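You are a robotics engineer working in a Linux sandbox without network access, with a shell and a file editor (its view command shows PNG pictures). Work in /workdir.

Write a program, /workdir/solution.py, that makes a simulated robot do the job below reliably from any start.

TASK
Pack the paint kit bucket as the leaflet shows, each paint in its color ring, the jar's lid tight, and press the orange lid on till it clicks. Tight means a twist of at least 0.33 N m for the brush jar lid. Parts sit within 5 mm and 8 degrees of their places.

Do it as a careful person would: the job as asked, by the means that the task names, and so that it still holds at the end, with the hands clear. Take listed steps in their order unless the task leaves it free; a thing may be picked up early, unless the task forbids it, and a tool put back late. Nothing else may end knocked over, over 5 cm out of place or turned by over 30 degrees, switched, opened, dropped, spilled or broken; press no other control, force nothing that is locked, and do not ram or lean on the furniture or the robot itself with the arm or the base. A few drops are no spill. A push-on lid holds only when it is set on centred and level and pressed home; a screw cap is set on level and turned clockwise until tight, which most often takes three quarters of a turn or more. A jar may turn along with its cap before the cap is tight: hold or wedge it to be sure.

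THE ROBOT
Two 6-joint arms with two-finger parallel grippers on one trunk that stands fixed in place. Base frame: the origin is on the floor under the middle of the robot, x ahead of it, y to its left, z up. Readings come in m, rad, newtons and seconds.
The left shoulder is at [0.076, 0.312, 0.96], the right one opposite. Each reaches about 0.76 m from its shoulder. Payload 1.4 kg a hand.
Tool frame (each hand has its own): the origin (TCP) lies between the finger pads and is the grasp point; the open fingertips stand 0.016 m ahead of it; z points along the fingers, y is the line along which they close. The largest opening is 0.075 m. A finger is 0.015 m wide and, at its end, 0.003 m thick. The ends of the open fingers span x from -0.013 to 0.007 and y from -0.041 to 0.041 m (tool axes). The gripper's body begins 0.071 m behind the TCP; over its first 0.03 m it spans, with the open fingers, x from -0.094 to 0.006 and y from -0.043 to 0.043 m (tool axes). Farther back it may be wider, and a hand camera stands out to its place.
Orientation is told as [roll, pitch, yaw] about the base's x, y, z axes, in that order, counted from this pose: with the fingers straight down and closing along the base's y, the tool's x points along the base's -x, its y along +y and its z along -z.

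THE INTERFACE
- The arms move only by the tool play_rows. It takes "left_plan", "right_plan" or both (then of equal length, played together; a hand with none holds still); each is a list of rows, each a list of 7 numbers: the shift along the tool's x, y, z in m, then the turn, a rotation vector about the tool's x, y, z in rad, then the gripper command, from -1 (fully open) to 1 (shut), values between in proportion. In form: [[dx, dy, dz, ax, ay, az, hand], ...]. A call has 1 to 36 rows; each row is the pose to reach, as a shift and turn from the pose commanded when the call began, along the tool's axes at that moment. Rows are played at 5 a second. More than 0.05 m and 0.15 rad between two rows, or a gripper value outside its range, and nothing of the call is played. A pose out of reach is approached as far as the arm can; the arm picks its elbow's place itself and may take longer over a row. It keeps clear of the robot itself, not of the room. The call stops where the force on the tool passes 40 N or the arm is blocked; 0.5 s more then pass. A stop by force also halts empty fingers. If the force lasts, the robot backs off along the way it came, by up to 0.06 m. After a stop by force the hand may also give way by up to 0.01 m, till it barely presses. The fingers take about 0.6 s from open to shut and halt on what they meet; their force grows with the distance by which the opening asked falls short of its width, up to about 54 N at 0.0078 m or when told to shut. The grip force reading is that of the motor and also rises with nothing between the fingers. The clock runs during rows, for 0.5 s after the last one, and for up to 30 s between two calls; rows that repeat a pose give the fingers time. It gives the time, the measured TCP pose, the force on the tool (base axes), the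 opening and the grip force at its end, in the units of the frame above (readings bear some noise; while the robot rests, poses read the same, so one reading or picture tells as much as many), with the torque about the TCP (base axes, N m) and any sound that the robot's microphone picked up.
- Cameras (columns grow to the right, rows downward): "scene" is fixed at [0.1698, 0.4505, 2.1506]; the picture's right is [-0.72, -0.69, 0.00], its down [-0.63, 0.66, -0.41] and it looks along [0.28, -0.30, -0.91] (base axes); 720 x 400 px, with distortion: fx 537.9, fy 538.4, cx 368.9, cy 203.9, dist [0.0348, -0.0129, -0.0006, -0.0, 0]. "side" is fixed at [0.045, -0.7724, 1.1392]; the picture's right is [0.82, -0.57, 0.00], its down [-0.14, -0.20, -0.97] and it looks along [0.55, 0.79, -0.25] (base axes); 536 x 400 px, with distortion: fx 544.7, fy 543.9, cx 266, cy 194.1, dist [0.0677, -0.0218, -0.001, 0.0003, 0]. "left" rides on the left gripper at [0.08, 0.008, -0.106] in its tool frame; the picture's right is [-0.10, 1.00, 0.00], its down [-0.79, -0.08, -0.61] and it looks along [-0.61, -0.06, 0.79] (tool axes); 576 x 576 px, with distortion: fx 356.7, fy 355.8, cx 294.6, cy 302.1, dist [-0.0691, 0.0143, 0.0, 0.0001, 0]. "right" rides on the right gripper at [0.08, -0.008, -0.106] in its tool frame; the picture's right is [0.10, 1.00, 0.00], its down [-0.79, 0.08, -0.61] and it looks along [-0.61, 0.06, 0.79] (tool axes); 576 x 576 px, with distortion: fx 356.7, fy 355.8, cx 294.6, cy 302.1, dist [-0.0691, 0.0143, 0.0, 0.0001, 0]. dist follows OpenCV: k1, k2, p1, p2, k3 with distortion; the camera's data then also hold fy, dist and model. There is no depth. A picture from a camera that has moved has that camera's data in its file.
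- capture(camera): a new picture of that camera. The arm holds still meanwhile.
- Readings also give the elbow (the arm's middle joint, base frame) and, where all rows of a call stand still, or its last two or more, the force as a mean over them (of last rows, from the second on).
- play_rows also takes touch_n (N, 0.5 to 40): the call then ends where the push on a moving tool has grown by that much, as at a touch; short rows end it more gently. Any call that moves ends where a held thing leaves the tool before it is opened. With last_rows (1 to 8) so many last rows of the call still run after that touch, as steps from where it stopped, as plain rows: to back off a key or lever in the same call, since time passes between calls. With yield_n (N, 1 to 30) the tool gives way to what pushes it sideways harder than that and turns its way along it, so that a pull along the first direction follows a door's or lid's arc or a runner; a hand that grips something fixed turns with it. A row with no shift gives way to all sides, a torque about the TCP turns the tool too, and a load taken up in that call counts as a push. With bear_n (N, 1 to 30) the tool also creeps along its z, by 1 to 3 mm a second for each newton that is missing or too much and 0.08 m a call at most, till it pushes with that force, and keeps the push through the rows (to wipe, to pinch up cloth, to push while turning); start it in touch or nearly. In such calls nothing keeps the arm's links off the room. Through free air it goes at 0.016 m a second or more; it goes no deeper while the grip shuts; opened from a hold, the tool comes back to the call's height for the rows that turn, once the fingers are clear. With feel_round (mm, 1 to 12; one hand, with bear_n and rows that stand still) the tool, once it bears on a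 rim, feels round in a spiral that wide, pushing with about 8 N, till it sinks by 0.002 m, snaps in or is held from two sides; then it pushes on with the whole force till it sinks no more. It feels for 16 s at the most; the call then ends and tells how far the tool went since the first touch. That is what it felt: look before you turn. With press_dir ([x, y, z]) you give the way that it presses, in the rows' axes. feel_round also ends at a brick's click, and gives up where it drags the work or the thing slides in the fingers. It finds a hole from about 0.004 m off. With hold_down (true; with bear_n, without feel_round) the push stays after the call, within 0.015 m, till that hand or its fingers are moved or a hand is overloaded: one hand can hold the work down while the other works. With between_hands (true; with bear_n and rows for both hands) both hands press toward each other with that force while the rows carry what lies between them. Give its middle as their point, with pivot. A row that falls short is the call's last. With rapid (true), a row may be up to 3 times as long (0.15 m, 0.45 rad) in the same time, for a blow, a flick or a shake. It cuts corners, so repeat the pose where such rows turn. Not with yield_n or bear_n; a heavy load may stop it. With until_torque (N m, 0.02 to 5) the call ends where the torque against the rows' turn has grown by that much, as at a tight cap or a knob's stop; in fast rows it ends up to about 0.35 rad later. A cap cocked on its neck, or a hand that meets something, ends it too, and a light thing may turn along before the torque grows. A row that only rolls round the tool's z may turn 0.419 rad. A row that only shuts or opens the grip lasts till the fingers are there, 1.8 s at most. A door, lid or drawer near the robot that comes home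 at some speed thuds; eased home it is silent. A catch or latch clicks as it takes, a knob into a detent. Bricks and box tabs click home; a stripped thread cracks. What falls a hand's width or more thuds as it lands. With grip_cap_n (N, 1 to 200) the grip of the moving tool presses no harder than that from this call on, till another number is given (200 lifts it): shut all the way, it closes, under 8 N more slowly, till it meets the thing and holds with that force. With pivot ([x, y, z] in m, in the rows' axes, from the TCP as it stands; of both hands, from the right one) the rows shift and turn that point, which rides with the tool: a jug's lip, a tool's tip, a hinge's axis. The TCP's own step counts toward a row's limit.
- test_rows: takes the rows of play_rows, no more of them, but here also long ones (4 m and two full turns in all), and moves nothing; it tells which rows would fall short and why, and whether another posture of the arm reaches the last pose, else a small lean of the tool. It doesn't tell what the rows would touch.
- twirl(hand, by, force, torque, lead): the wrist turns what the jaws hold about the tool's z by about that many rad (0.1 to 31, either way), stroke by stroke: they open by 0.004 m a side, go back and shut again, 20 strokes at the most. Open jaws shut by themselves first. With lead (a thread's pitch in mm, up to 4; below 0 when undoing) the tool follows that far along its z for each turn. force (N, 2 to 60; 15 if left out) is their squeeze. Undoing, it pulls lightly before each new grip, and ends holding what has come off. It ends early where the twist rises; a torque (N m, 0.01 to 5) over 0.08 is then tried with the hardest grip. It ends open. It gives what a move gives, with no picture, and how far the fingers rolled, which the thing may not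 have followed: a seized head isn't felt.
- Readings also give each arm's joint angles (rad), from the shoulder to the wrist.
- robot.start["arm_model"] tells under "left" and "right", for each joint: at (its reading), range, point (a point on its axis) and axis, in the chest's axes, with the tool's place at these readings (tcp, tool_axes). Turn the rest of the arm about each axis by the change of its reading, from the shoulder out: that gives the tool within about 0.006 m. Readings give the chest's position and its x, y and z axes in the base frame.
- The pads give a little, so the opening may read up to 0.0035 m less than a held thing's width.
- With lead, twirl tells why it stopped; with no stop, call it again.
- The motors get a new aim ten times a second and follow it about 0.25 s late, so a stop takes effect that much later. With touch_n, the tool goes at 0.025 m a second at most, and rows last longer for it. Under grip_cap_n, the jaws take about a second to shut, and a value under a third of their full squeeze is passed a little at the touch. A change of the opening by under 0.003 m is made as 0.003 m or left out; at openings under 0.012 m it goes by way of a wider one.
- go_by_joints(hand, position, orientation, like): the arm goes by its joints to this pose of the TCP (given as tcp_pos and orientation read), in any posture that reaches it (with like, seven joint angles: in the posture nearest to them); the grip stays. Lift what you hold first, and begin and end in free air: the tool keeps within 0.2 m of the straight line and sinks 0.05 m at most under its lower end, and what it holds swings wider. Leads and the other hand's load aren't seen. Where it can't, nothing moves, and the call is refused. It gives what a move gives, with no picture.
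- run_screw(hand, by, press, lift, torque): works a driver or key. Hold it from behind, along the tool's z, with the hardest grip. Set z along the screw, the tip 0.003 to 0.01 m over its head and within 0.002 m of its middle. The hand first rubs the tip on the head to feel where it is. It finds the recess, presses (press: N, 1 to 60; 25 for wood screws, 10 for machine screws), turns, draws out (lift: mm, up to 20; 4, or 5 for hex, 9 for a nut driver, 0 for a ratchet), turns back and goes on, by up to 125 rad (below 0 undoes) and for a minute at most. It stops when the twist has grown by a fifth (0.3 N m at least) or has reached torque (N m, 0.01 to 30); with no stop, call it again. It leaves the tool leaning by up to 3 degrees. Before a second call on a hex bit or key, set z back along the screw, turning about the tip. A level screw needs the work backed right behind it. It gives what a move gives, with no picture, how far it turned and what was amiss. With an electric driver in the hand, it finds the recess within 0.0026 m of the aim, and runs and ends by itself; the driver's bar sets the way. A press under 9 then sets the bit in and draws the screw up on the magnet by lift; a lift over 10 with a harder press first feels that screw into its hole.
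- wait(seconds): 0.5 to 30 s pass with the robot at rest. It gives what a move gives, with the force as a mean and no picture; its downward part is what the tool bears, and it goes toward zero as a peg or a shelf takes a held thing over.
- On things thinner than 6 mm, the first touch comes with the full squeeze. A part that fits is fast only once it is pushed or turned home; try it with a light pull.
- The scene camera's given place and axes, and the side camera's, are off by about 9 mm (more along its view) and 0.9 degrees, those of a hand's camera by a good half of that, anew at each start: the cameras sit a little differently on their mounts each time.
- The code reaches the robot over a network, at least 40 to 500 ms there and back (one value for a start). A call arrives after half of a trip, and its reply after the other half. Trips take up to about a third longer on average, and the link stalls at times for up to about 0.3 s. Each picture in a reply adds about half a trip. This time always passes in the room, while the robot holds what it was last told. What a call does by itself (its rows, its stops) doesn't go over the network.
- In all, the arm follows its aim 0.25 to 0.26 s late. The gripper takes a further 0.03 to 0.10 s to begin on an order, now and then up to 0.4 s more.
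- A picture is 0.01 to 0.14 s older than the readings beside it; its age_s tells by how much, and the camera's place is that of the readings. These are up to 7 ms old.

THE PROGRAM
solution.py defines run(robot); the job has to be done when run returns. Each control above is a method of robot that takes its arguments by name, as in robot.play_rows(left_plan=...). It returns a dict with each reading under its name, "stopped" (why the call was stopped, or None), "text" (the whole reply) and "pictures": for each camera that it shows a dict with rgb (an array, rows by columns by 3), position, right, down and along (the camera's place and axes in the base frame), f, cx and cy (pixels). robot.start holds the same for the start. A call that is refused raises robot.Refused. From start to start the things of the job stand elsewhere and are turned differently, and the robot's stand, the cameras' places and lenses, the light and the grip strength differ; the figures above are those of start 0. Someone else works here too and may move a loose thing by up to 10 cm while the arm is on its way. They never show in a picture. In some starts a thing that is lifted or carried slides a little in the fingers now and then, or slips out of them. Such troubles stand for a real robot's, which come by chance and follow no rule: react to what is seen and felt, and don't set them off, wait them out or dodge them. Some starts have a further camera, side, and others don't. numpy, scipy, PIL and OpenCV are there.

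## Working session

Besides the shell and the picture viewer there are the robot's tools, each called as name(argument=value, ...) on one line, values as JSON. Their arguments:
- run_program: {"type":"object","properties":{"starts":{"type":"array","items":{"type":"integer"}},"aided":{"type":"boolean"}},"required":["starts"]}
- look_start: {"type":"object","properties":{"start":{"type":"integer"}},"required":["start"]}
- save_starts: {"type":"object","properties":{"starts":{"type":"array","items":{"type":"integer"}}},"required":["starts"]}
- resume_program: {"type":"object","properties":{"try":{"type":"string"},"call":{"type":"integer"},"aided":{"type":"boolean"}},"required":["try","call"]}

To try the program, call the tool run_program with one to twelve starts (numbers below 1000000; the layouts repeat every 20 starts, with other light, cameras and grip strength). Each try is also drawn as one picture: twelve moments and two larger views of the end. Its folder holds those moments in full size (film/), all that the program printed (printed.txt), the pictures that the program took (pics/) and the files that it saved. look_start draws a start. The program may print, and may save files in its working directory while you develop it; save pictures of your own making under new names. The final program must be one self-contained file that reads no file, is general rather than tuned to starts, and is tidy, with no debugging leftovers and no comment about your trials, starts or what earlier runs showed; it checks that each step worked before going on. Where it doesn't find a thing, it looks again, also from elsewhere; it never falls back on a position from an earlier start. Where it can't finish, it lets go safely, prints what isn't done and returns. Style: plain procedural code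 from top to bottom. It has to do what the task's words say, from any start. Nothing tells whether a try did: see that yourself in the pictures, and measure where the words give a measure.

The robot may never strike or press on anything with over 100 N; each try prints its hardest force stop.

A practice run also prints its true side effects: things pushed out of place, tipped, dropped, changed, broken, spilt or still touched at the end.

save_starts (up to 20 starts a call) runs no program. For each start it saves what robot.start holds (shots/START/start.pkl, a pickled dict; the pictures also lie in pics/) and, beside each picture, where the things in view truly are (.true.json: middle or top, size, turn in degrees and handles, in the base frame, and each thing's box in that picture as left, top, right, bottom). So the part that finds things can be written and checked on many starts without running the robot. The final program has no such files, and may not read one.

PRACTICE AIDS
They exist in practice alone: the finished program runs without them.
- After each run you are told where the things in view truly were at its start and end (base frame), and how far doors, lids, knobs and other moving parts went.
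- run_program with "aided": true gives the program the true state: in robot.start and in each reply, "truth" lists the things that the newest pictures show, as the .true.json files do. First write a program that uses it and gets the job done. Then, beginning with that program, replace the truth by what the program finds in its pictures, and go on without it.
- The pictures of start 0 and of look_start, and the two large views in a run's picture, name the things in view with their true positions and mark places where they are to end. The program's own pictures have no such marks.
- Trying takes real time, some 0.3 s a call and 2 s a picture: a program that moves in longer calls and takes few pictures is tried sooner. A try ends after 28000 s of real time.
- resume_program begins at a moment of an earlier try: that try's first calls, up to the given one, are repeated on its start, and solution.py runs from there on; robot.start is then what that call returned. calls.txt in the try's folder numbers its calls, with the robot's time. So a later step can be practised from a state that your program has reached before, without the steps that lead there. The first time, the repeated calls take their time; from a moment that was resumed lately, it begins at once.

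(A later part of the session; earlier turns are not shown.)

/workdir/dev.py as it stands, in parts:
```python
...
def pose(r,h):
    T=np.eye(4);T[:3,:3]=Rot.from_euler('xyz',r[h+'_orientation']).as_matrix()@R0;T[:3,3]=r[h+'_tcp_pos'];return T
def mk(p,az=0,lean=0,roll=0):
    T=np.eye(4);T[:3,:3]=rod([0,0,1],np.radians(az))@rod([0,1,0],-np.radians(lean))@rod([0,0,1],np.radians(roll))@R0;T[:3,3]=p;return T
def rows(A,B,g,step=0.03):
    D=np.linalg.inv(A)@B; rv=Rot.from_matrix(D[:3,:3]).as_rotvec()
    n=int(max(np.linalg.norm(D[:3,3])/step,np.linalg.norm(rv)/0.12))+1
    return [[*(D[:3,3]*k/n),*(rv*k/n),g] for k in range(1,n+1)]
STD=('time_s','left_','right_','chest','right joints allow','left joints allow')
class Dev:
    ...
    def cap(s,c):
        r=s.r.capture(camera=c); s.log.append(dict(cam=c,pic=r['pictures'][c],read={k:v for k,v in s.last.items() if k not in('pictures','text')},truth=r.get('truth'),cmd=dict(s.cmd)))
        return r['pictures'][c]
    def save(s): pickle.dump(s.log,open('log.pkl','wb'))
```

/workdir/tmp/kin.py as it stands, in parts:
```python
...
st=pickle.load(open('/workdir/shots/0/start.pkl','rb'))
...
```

View /workdir/tmp/a.png

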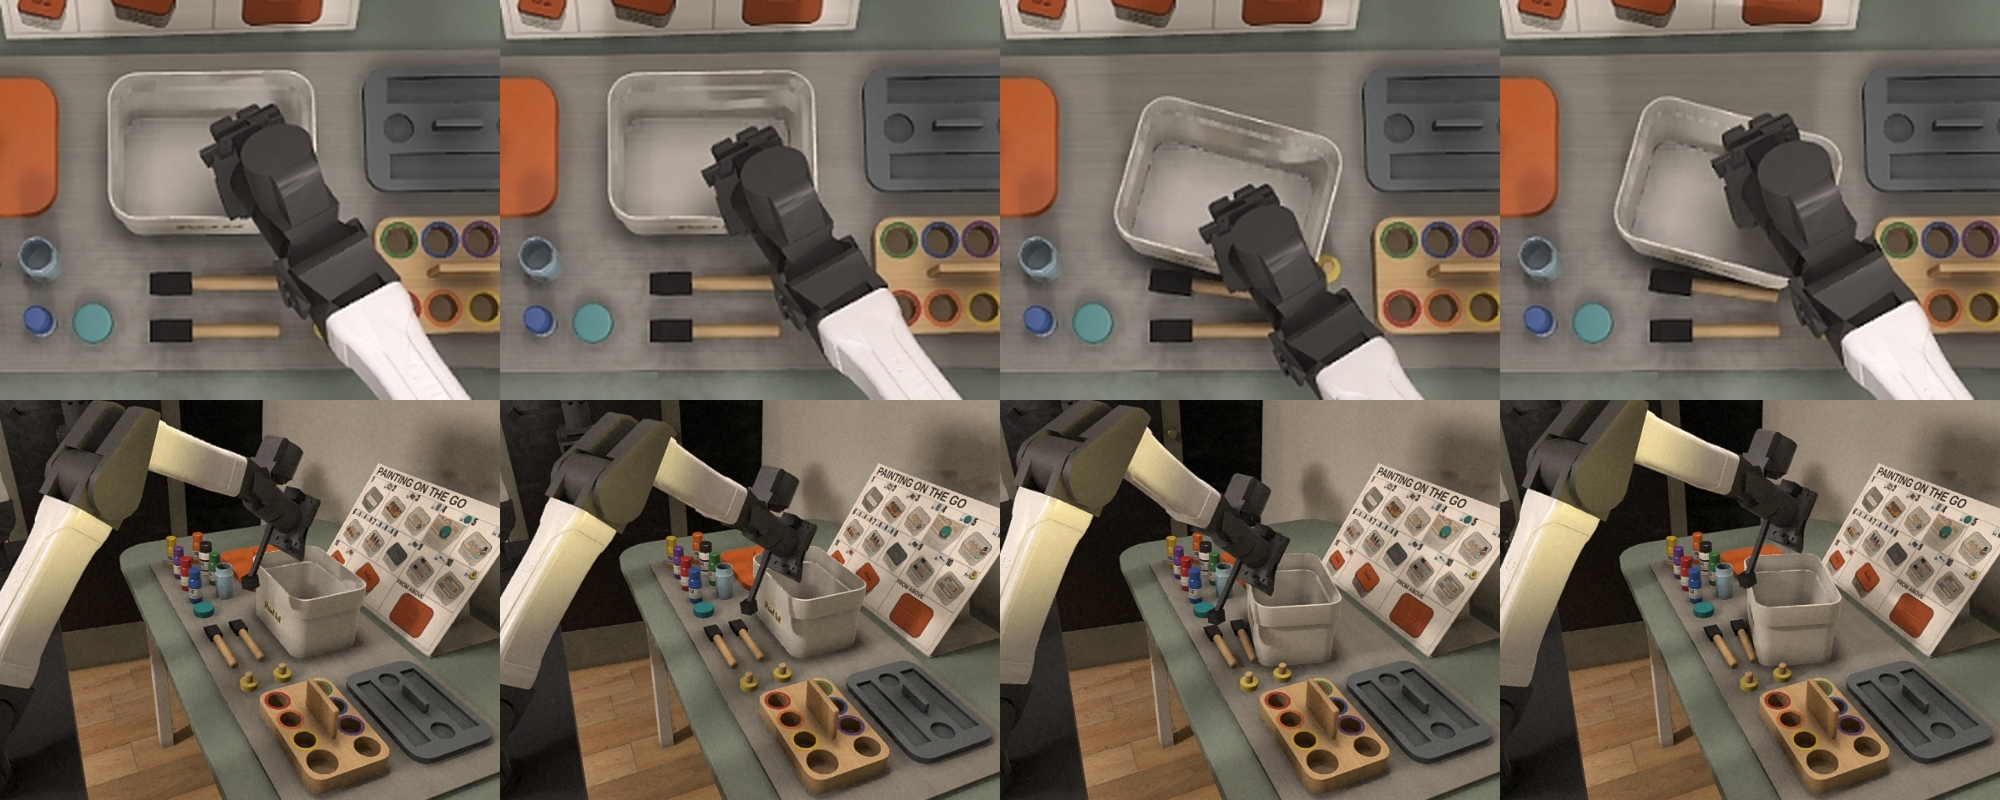

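View /workdir/tmp/b.png

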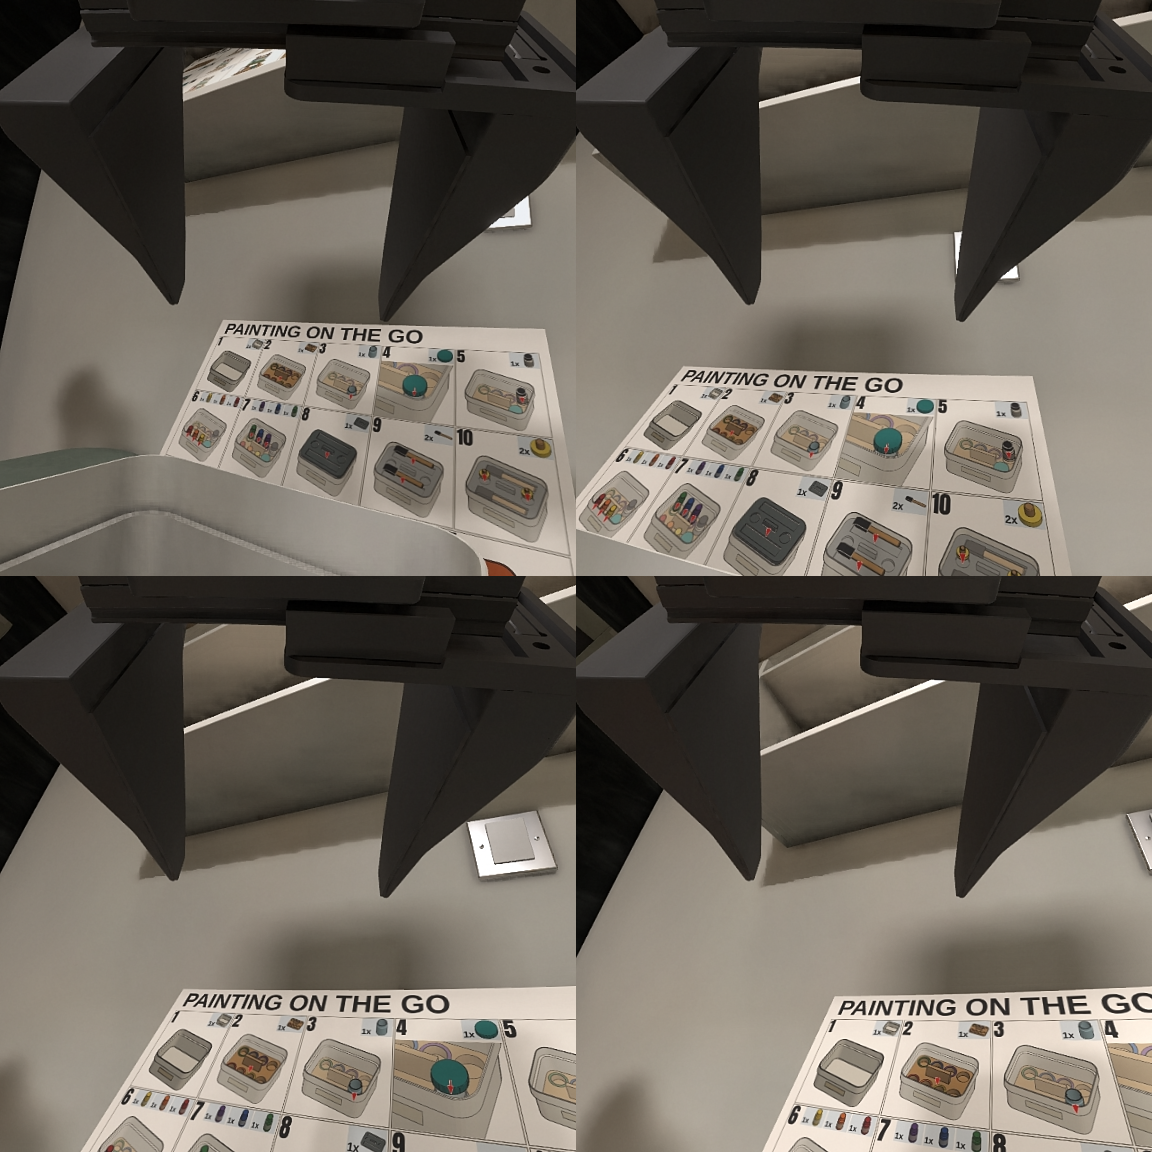

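```bash
cd /workdir; python3 -c "
from PIL import Image
P='runs/004_start12/pics/'
W=Image.new('RGB',(1720,1560))
a=Image.open(P+'003_right.png').rotate(180).crop((160,330,576,576)); W.paste(a.resize((a.width*4,a.height*4),Image.LANCZOS),(0,0))
a=Image.open(P+'010_right.png').rotate(180).crop((210,440,576,576)); W.paste(a.resize((a.width*4,a.height*4),Image.LANCZOS),(0,1000))
W.save('tmp/a.png')
"
```

```text
(no output)
```

View /workdir/tmp/a.png

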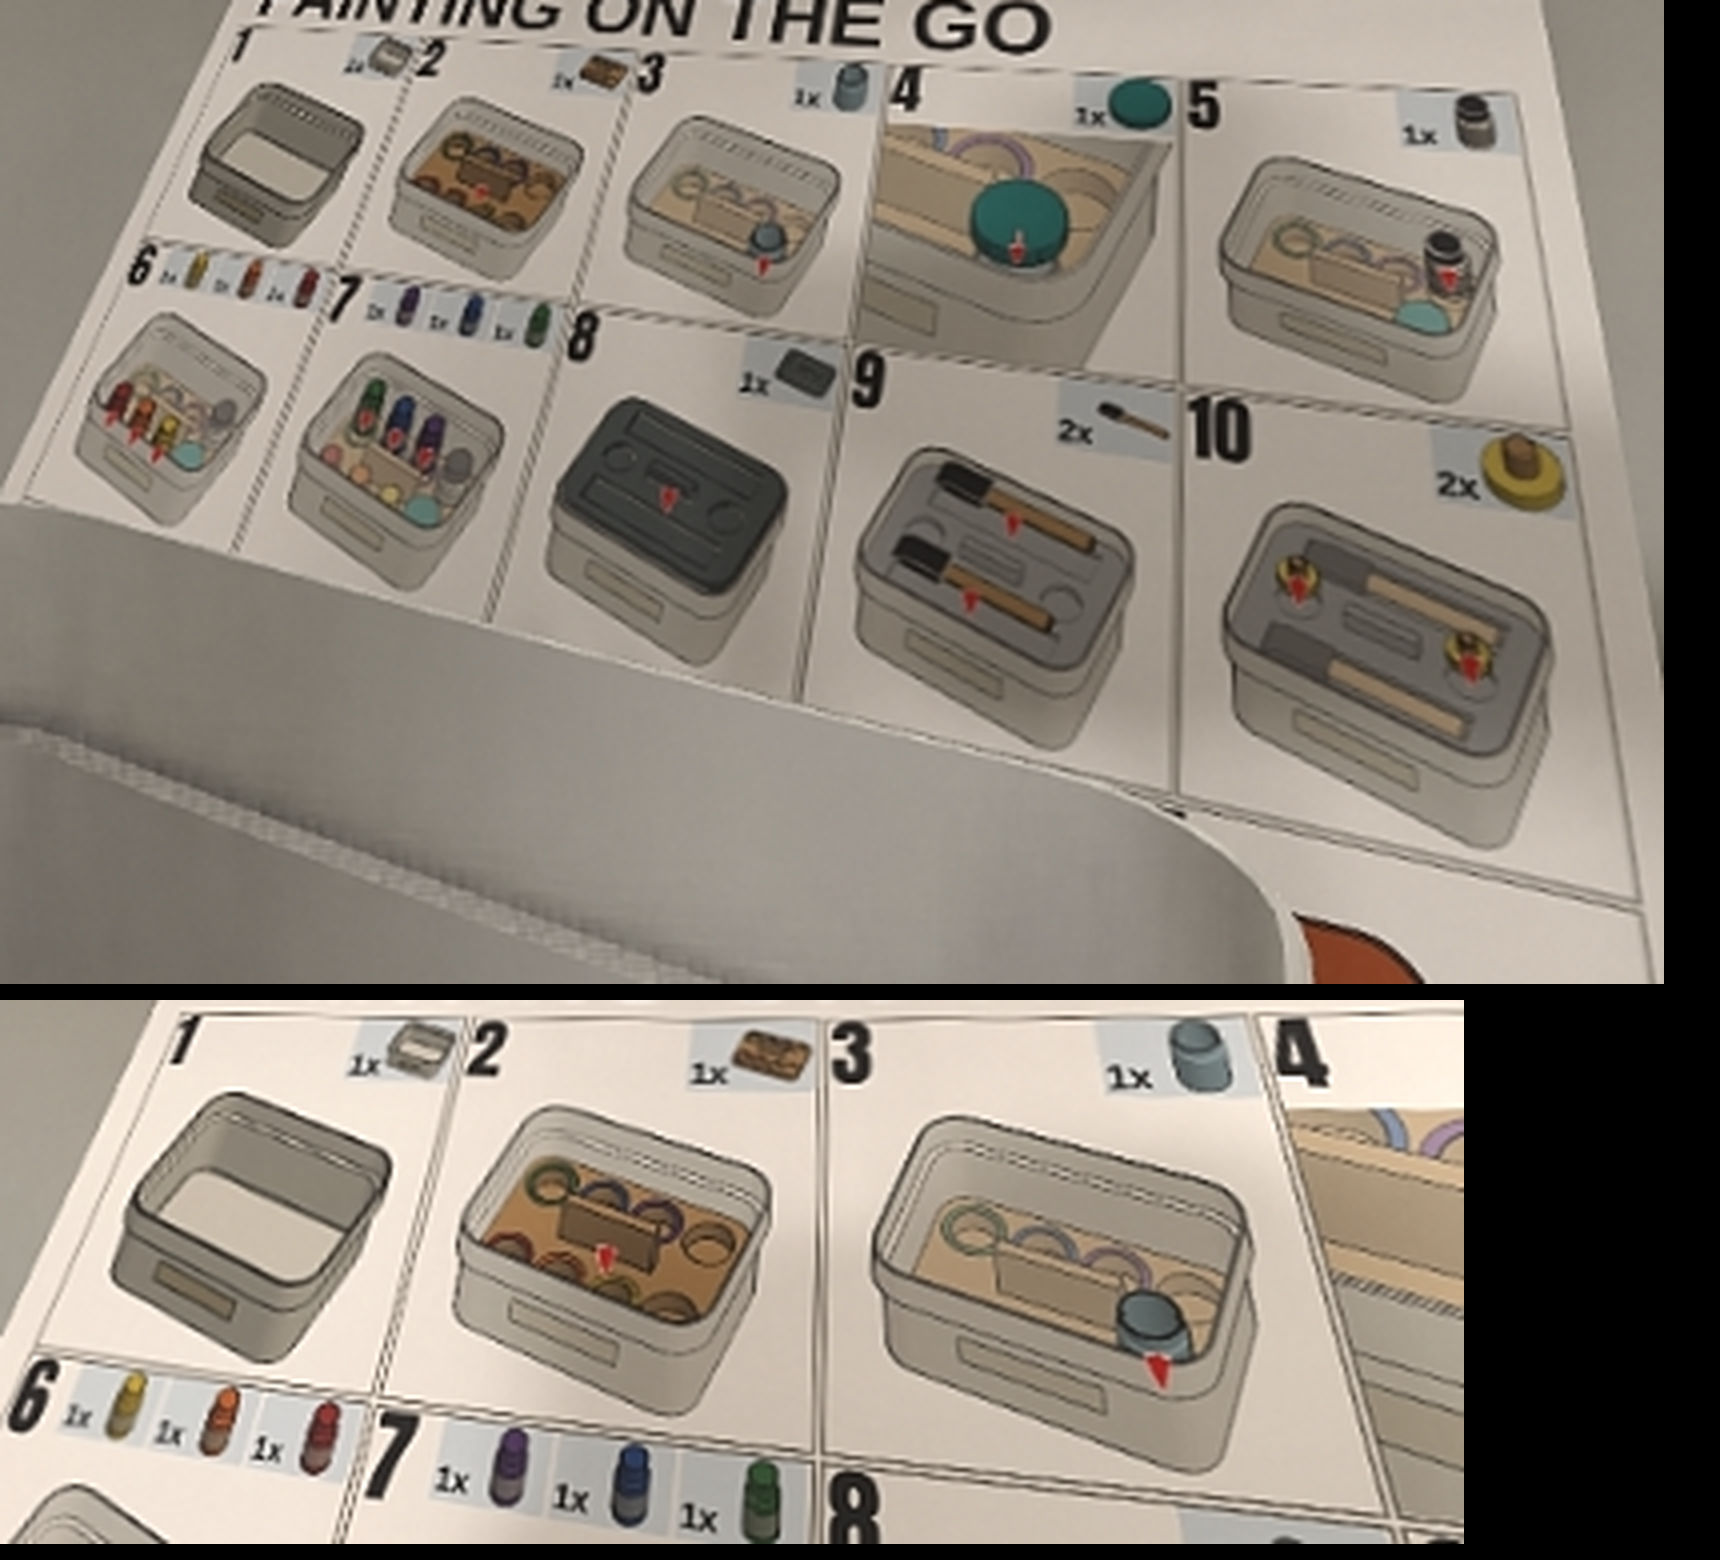

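```bash
cd /workdir
cat >> dev.py <<'E'
J=[0,1,3,4,5,6]
def rodm(a,t):
    K=np.array([[0,-a[2],a[1]],[a[2],0,-a[0]],[-a[1],a[0],0]]);return np.eye(3)+np.sin(t)*K+(1-np.cos(t))*K@K
class Arm:
    def __init__(s,h,st):
        m=st['arm_model'][h]; c=np.array(st['chest position'])
        s.at=np.array(m['at'])[J]; s.rng=np.array(m['range'])[J]; s.p=np.array(m['point'])[J]+c; s.a=np.array(m['axis'])[J]; s.a/=np.linalg.norm(s.a,axis=1)[:,None]
        s.T=np.eye(4); s.T[:3,:3]=Rot.from_matrix(np.array(m['tool_axes']).T).as_matrix(); s.T[:3,3]=np.array(m['tcp'])+c
    def fk(s,q):
        R=np.eye(3);t=np.zeros(3);P=[];A=[]
        for i in range(6):
            P.append(R@s.p[i]+t);A.append(R@s.a[i])
            r=rodm(s.a[i],q[i]-s.at[i]); t=R@(s.p[i]-r@s.p[i])+t; R=R@r
        T=np.eye(4);T[:3,:3]=R@s.T[:3,:3];T[:3,3]=R@s.T[:3,3]+t
        return T,np.array(P),np.array(A)
    def ik(s,G,q=None,it=60):
        q=s.at.copy() if q is None else q.copy()
        for _ in range(it):
            T,P,A=s.fk(q); e=np.r_[G[:3,3]-T[:3,3],0.2*Rot.from_matrix(G[:3,:3]@T[:3,:3].T).as_rotvec()]
            if np.abs(e).max()<1e-6: break
            Jm=np.r_[np.cross(A,T[:3,3]-P).T,0.2*A.T]
            d=Jm.T@np.linalg.solve(Jm@Jm.T+1e-5*np.eye(6),e); d*=min(1,0.4/np.abs(d).max())
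            q=np.clip(q+d,s.rng[:,0],s.rng[:,1]); q[2]=max(q[2],0.3)
        return q,np.linalg.norm(e)
class JDev(Dev):
    def __init__(s,robot):
        Dev.__init__(s,robot); s.arm={h:Arm(h,robot.start) for h in('left','right')}; s.q={h:s.arm[h].at.copy() for h in s.arm}; s.cmd={h:s.arm[h].T for h in s.arm}; s.moves=[]
    def goq(s,h,q,g=None,hold=0,step=0.03,quiet=False,**k):
        if g is not None: s.g[h]=g
        a=s.arm[h]; B=a.fk(q)[0]; n=len(rows(s.cmd[h],B,0,step)); R=[]
        for i in range(1,n+1):
            D=np.linalg.inv(s.cmd[h])@a.fk(s.q[h]+(q-s.q[h])*i/n)[0]; R.append([*D[:3,3],*Rot.from_matrix(D[:3,:3]).as_rotvec(),s.g[h]])
        R+=[R[-1]]*hold
        r=s.r.play_rows(**{h+'_plan':R},**k); s.cmd[h]=B; s.last=r
        qm=np.array(r[h+'_joint angles'])[J]
        s.moves.append(dict(h=h,q0=s.q[h].copy(),q=q.copy(),qm=qm,T=pose(r,h),F=r[h+'_ft_force'],M=r[h+'_torque'],text=r['text'])); s.q[h]=q.copy()
        x=[l for l in r['text'].split('\n') if not l.startswith(STD)]
        if not quiet or x: print(h,'q',q.round(3),'err',((qm-q)*1000).round(0),x)
        return r
    def gop(s,h,B,**k):
        q,e=s.arm[h].ik(B,s.q[h])
        if e>1e-3 or q[2]<0.5: print('unreachable',B[:3,3],e,q); return None
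        return s.goq(h,q,**k)
    def save(s): pickle.dump(dict(log=s.log,moves=s.moves,start=s.r.start),open('log.pkl','wb'))
E
cat > solution.py <<'E'
import sys; sys.path.insert(0,'/workdir')
from dev import *
def run(robot):
    d=JDev(robot)
    V={'right':[([0.40,-0.28,0.95],0,0,0),([0.48,-0.29,0.88],0,0,0),([0.44,-0.30,0.88],0,0,70),([0.46,-0.28,0.88],0,0,-70),([0.52,-0.2,0.88],0,15,-40),([0.62,-0.30,0.87],0,33,0),([0.60,-0.24,0.87],-10,30,-50),([0.60,-0.33,0.88],0,30,60),
       ([0.45,-0.13,0.84],0,5,0),([0.44,-0.15,0.85],20,5,60),([0.47,-0.03,0.85],30,15,0),([0.46,-0.03,0.90],30,20,-50),([0.52,-0.05,0.97],25,35,0),([0.60,-0.03,0.97],25,52,0),([0.56,-0.07,0.97],25,38,70),([0.56,-0.07,0.97],25,38,-70),([0.40,0.0,0.95],35,15,0),([0.42,-0.15,0.95],20,0,30),([0.3,-0.4,1.0],0,0,0)],
       'left':[([0.40,0.30,0.95],0,0,0),([0.46,0.30,0.89],0,0,0),([0.46,0.32,0.88],0,0,70),([0.47,0.24,0.88],0,0,-70),([0.50,0.19,0.88],-15,15,0),([0.44,0.14,0.88],-20,5,40),([0.62,0.29,0.90],0,35,0),([0.60,0.24,0.90],0,30,60),([0.60,0.33,0.90],0,30,-60),
       ([0.44,0.12,0.88],-20,5,-50),([0.47,0.03,0.86],-30,15,0),([0.52,0.05,0.97],-25,35,0),([0.60,0.03,0.97],-25,52,0),([0.56,0.07,0.97],-25,38,70),([0.56,0.07,0.97],-25,38,-70),([0.40,0.0,0.95],-35,15,0),([0.42,0.15,0.95],-20,0,-30),([0.3,0.4,1.0],0,0,0)]}
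    rng=np.random.default_rng(0)
    for h in('right','left'):
        for i,v in enumerate(V[h]):
            if d.gop(h,mk(*v),quiet=True): d.cap(h)
            if i in(0,16):
                q=d.q[h].copy()
                for k in range(8):
                    d.goq(h,q+rng.choice([-1,1],6)*np.array([.03,.03,.03,.08,.08,.08]),quiet=True); d.cap(h)
        d.gop(h,mk([0.40,0.25*(1 if h=='left' else -1),0.95]),quiet=True)
        q=d.q[h].copy()
        for s in [1,2,3,4,5,6,7,8,7,6,5,4,3,2,1,0,-1,-2,-3,-4,-3,-2,-1,0]:
            d.goq(h,q+s*np.array([.005,.005,-.005,.015,.015,.015]),quiet=h=='left')
        d.goq(h,d.q[h],hold=10)
        for g in (0,0.5,1,-1):
            d.goq(h,d.q[h],g=g,hold=3,quiet=True); d.cap(h)
        d.gop(h,mk([0.30,0.4*(1 if h=='left' else -1),1.0]),quiet=True)
    d.save()
E
```

```text
(no output)
```

run_program(starts=[12], aided=true)

```text
start 12: the program ran to its end; ended at 218 s after 208 calls; force stops 0; side effects: none; picture: runs/005_start12/film.png
truly, at the start (base frame, m): paint caddy middle [0.505, -0.29, 0.791], turned -90.0 degrees; travel paint middle [0.455, 0.253, 0.79], turned -16.0 degrees; travel paint middle [0.525, 0.385, 0.79], turned 95.0 degrees; travel paint middle [0.455, 0.385, 0.79], turned -90.0 degrees; travel paint middle [0.525, 0.253, 0.79], turned 169.0 degrees; travel paint middle [0.455, 0.187, 0.79], turned 21.0 degrees; travel paint middle [0.455, 0.319, 0.79], turned -53.0 degrees; varnish bottle middle [0.525, 0.319, 0.79], turned -10.0 degrees; brush jar middle [0.525, 0.187, 0.787], turned -90.0 degrees; brush tray middle [0.68, -0.295, 0.766], turned -90.0 degrees; short foam brush middle [0.445, -0.01, 0.757], turned -90.0 degrees; sponge dauber middle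 [0.45, -0.14, 0.764], turned -90.0 degrees; short foam brush middle [0.5, -0.01, 0.757], turned -90.0 degrees; sponge dauber middle [0.515, -0.14, 0.764], turned -90.0 degrees; brush jar lid middle [0.455, 0.13, 0.757], turned -90.0 degrees; paint kit lid middle [0.665, 0.285, 0.768], turned -90.0 degrees
truly, at the end (base frame, m): paint caddy middle [0.505, -0.29, 0.791], turned -90.0 degrees; travel paint middle [0.455, 0.253, 0.79], turned -16.0 degrees; travel paint middle [0.525, 0.385, 0.79], turned 95.0 degrees; travel paint middle [0.455, 0.385, 0.79], turned -90.0 degrees; travel paint middle [0.525, 0.253, 0.79], turned 169.0 degrees; travel paint middle [0.455, 0.187, 0.79], turned 21.0 degrees; travel paint middle [0.455, 0.319, 0.79], turned -53.0 degrees; varnish bottle middle [0.525, 0.319, 0.79], turned -10.0 degrees; brush jar middle [0.525, 0.187, 0.787], turned -90.0 degrees; brush tray middle [0.68, -0.295, 0.766], turned -90.0 degrees; short foam brush middle [0.445, -0.01, 0.757], turned -90.0 degrees; sponge dauber middle [0.45, -0.14, 0.764], turned -90.0 degrees; short foam brush middle [0.5, -0.01, 0.757], turned -90.0 degrees; sponge dauber middle [0.515, -0.14, 0.764], turned -90.0 degrees; brush jar lid middle [0.455, 0.13, 0.757], turned -90.0 degrees; paint kit lid middle [0.665, 0.285, 0.768], turned -90.0 degrees
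right q [0.134 0.457 1.382 1.317 1.586 0.144] err [  0. -19.  19.  -6.  -6. -11.] []
right q [0.139 0.462 1.377 1.332 1.601 0.159] err [ -3. -20.  23. -16. -13. -11.] []
right q [0.144 0.467 1.372 1.347 1.616 0.174] err [ -6. -22.  23. -21. -16. -12.] []
right q [0.149 0.472 1.367 1.362 1.631 0.189] err [ -8. -16.  15. -13. -15. -13.] []
right q [0.154 0.477 1.362 1.377 1.646 0.204] err [ -6. -20.  20. -17. -14. -17.] []
right q [0.159 0.482 1.357 1.392 1.661 0.219] err [ -7. -19.  24. -18. -19. -17.] []
right q [0.164 0.487 1.352 1.407 1.676 0.234] err [ -5. -23.  22. -19. -14. -18.] []
right q [0.169 0.492 1.347 1.422 1.691 0.249] err [ -7. -19.  18. -14. -14. -15.] []
right q [0.164 0.487 1.352 1.407 1.676 0.234] err [ -2. -14.  13.   3.   3.   3.] []
right q [0.159 0.482 1.357 1.392 1.661 0.219] err [ 2. -9. 10. 13. 15. 17.] []
right q [0.154 0.477 1.362 1.377 1.646 0.204] err [ 5. -6.  5. 18. 14. 19.] []
right q [0.149 0.472 1.367 1.362 1.631 0.189] err [ 8. -1. -0. 13. 18. 17.] []
right q [0.144 0.467 1.372 1.347 1.616 0.174] err [ 6.  4. -5. 18. 18. 16.] []
right q [0.139 0.462 1.377 1.332 1.601 0.159] err [ 6.  9. -9. 15. 17. 14.] []
right q [0.134 0.457 1.382 1.317 1.586 0.144] err [  6.  12. -14.  18.  18.  18.] []
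right q [0.129 0.452 1.387 1.302 1.571 0.129] err [  5.  17. -12.  17.  12.  14.] []
right q [0.124 0.447 1.392 1.287 1.556 0.114] err [  7.  22. -11.  19.  15.  15.] []
right q [0.119 0.442 1.397 1.272 1.541 0.099] err [  7.  26. -13.  20.  14.  14.] []
right q [0.114 0.437 1.402 1.257 1.526 0.084] err [  8.  24. -11.  15.  17.  15.] []
right q [0.109 0.432 1.407 1.242 1.511 0.069] err [  4.  29. -16.  20.  14.  13.] []
right q [0.114 0.437 1.402 1.257 1.526 0.084] err [-1. 22. -9.  3. -4. -4.] []
right q [0.119 0.442 1.397 1.272 1.541 0.099] err [ -2.  19.  -4.  -8. -14. -13.] []
right q [0.124 0.447 1.392 1.287 1.556 0.114] err [ -5.  12.   1. -18. -13. -15.] []
right q [0.129 0.452 1.387 1.302 1.571 0.129] err [ -9.   9.   6. -14. -14. -16.] []
right q [0.129 0.452 1.387 1.302 1.571 0.129] err [ -7.   9.   4. -10. -12. -14.] []
left q [0.13  0.452 1.387 1.302 1.571 0.13 ] err [-6.  5.  8. -9. -7. -8.] []
```

```bash
cd /workdir; cat > tmp/t.py <<'E'
import sys; sys.path.insert(0,'/workdir')
from dev import *
L=pickle.load(open('runs/005_start12/log.pkl','rb'))
A={h:Arm(h,L['start']) for h in('left','right')}
for m in L['moves'][:42]:
    qi,e=A[m['h']].ik(m['T'],m['qm'])
    print(m['h'][0],'dq',((m['q']-m['q0'])*1000).round().astype(int),'err',((qi-m['q'])*1000).round().astype(int),'ik-read',((qi-m['qm'])*1000).round().astype(int),m['F'])
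E
python3 tmp/t.py; python3 -c "
from PIL import Image
import glob
fs=sorted(glob.glob('runs/005_start12/pics/*right.png'))
print(len(fs))
fs=[fs[i] for i in (1,10,11,12,13,14,15,17,19,22,23,24)]
W=Image.new('RGB',(576*4,576*3))
for j,c in enumerate(fs):
    W.paste(Image.open(c).rotate(180),((j%4)*576,(j//4)*576))
W.resize((1920,1440),Image.LANCZOS).save('tmp/a.png')
"
```

```text
r dq [-700  180   -3 -170   11 -687] err [  3 -17 -11  18  -2  33] ik-read [0 0 0 0 2 0] [-0.9, -0.8, 0.8]
r dq [ 30  30  30 -80 -80 -80] err [ -6 -20  -8  23  19  24] ik-read [-1  0 -1  1  0 -1] [-0.9, 0.7, 1.1]
r dq [-60 -60 -60 160 160 160] err [  4  19  23 -26 -26 -27] ik-read [ 0  1 -1  1  0  0] [-0.8, -0.1, -1.6]
r dq [60 60 60  0  0  0] err [ -1 -24  -4  -9  -8  -8] ik-read [ 0  2 -1  1  1  0] [-0.7, -0.1, 1.0]
r dq [   0    0  -60    0    0 -160] err [  0 -19  22  -9  -7  35] ik-read [ 0 -1  0  0  1  2] [-3.8, -0.2, -1.9]
r dq [ -60    0   60 -160    0  160] err [  9 -18 -12  24  -7 -26] ik-read [ 0  1 -2  2  0  0] [0.3, -0.8, 1.1]
r dq [  60  -60  -60  160 -160    0] err [ -3  31  13 -26  28  -9] ik-read [-1  0 -2  2  1  0] [-0.4, 0.9, -1.1]
r dq [ -60    0    0 -160    0 -160] err [ 5 22 13 28 12 34] ik-read [-1  1 -1  1 -1 -1] [1.8, -0.4, -0.9]
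r dq [  0   0   0 160 160 160] err [  3  22  13 -30 -24 -32] ik-read [ 1  2 -2  0  0 -1] [0.3, 0.4, -1.2]
r dq [   0  408 -302 -126  -80 -110] err [  1 -18  19  16  14  13] ik-read [-1  2 -4  3 -2 -3] [-4.5, 0.1, -0.1]
r dq [   83  -286   475  -190     0 -1139] err [-9 19 -3 14  8 40] ik-read [-1  0 -2 -1  1 -1] [4.1, -0.8, -0.6]
r dq [-156   71 -112   41    0 2288] err [  6 -25  23 -12   7 -42] ik-read [ 0  1 -2  2 -1  1] [-4.2, 0.2, -0.8]
r dq [ 210   84 -141 -202   41 -319] err [ -4 -26  20  26 -14  31] ik-read [ 0  2 -1  1  0  0] [-4.2, -0.3, -0.5]
r dq [-158  154 -166 -306  -41 -851] err [  5 -23  21  26  17  50] ik-read [ 1  0 -2  0 -1  0] [-5.3, -0.8, 0.0]
r dq [  77 -106  198  -26  125 1092] err [ -7  32 -16  16 -15 -49] ik-read [-1 -1  0  0  0  0] [4.9, 0.1, 0.1]
r dq [  -60   -18     4     0  -116 -2125] err [ 7 30 -2  9 15 52] ik-read [ 0  0 -2  3  0  1] [3.7, 0.5, -0.4]
r dq [ 368   48  -18  413   24 1416] err [ -3 -15  12 -20 -10 -54] ik-read [ 0  1 -3  2  1 -1] [-3.5, -1.8, -0.3]
r dq [   81  -144   211   -73   -23 -1314] err [-6 26 -8 14 11 46] ik-read [-1 -1  1  0  0  0] [3.0, 1.7, -0.7]
r dq [ 116  246 -435   14    5  987] err [ -6 -30  31   3   3 -49] ik-read [-2 -1  1 -2  1  0] [-3.6, -2.6, 0.5]
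r dq [ -59 -236  238  -90  -15  816] err [  3  27 -13  17  10 -43] ik-read [0 1 0 1 0 0] [4.6, 2.8, 0.9]
r dq [ -18  -28 -179  -53   40 -816] err [  3  18  37   9 -13  47] ik-read [-2 -2  1 -2  0  1] [0.3, -0.1, -1.8]
r dq [ -36   92    6 -396  -14  -36] err [  3 -27  18  56   0  16] ik-read [-1  2 -3  4 -1  1] [-3.1, -0.9, -0.4]
r dq [   51  -120   131   235    25 -1176] err [ -7  32 -20 -21 -16  45] ik-read [-1  1 -3  3  0  1] [3.8, 3.4, 0.1]
r dq [-179    2   -4    2 -110 2302] err [  4  26  -7 -13  12 -35] ik-read [-1 -1  1  0 -2 -1] [3.9, 2.5, 0.6]
r dq [  383    85  -236   551    88 -1038] err [ -4 -27  32 -34 -15  38] ik-read [-1 -3  2 -1 -1 -1] [-3.7, -2.8, -1.1]
r dq [-30  30  30 -80 -80  80] err [  6 -25  -7  23  26 -20] ik-read [-1  0  1 -1  0 -1] [0.1, -0.1, 2.1]
r dq [ 60   0 -60 160 160   0] err [ -2 -22  34 -39 -32 -12] ik-read [ 1  1 -3  1  0  0] [-4.3, -3.1, -2.3]
r dq [   0    0   60 -160    0 -160] err [ -2 -22 -20  37 -11  34] ik-read [ 1 -1 -1  0  0 -1] [0.5, 0.0, 1.7]
r dq [   0    0    0  160 -160    0] err [ -3 -20 -10 -34  32   7] ik-read [ 0  0 -1  0  1 -2] [-0.1, -0.1, 0.3]
r dq [-60 -60   0   0   0 160] err [ -1  31  -7 -16   9 -37] ik-read [-1 -1  2 -1  0  1] [3.9, 2.7, 1.5]
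r dq [  60    0    0    0    0 -160] err [ -7  27  -8 -11   7  31] ik-read [-1  1 -1  1  2  0] [3.1, 3.4, -0.1]
r dq [   0   60    0 -160  160    0] err [ -5 -23  -8  16 -23   8] ik-read [-1  2 -3  2 -1 -1] [0.8, -0.4, 1.1]
r dq [-60   0 -60   0   0 160] err [  1 -15  12  14 -11 -35] ik-read [-1 -1 -1  1 -1 -1] [-3.8, -4.1, -1.2]
r dq [-251  -53   81  313 -109 -619] err [  2  24  -5 -30  18  47] ik-read [ 0  1 -4  2  1  0] [4.3, 2.2, -0.3]
r dq [-780 -529  533   -4    0   92] err [  9  20 -18  -9  12 -12] ik-read [ 0  1 -3  0  0  0] [2.6, -1.5, 1.4]
r dq [ 468  339 -239 -100    0  468] err [ -1 -19  27   9   7 -30] ik-read [ 1 -1  0  0  0  1] [-3.9, -0.7, -1.1]
r dq [ 5  5 -5 15 15 15] err [ -1 -19  19  -7  -5 -11] ik-read [-1  0  1 -1  1  0] [-3.5, -1.3, -1.7]
r dq [ 5  5 -5 15 15 15] err [ -4 -19  21 -15 -13 -12] ik-read [-1  0 -2  1  0 -1] [-3.7, -0.6, -1.7]
r dq [ 5  5 -5 15 15 15] err [ -8 -22  22 -22 -15 -14] ik-read [-2  0  0  0  0 -2] [-3.5, -1.0, -2.3]
r dq [ 5  5 -5 15 15 15] err [ -9 -16  15 -13 -15 -14] ik-read [-1  0  1  0  0 -1] [-4.4, -1.2, -1.8]
r dq [ 5  5 -5 15 15 15] err [ -6 -19  18 -17 -14 -17] ik-read [ 0  0 -1  0  0  0] [-4.2, -1.6, -1.6]
r dq [ 5  5 -5 15 15 15] err [ -9 -19  22 -19 -18 -17] ik-read [-2 -1 -1 -1  1 -1] [-3.7, -0.8, -1.8]
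40
```

View /workdir/tmp/a.png

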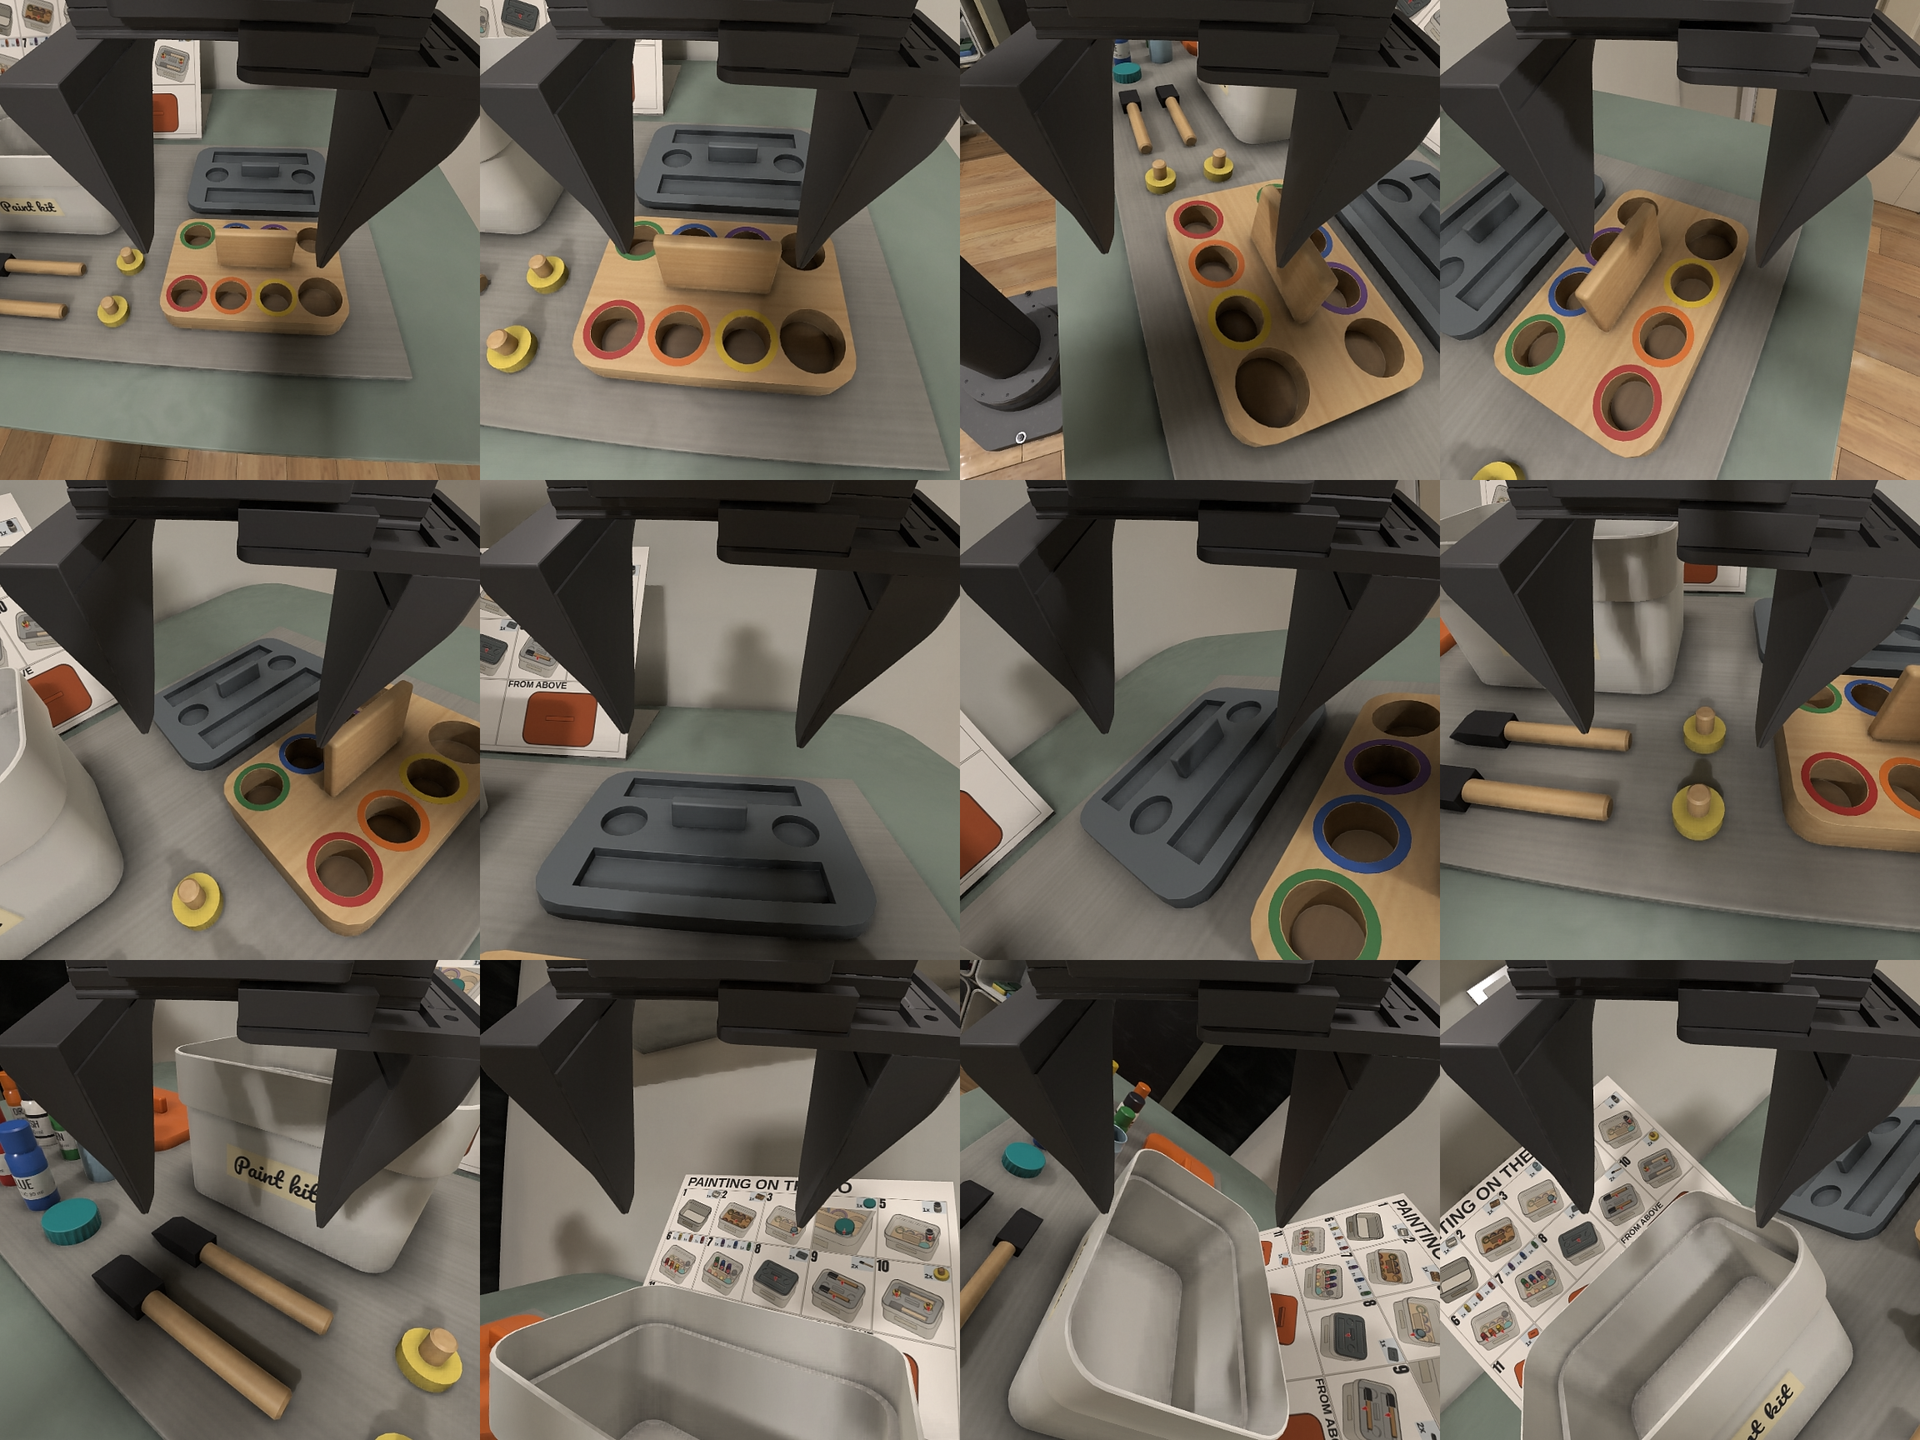

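```bash
cd /workdir; python3 -c "
from PIL import Image
import glob
fs=sorted(glob.glob('runs/005_start12/pics/*left.png'))
print(len(fs))
fs=[fs[i] for i in (10,13,14,15,17,-2)]
W=Image.new('RGB',(576*3,576*2))
for j,c in enumerate(fs):
    W.paste(Image.open(c).rotate(180),((j%3)*576,(j//3)*576))
W.save('tmp/a.png')
"
```

```text
39
```

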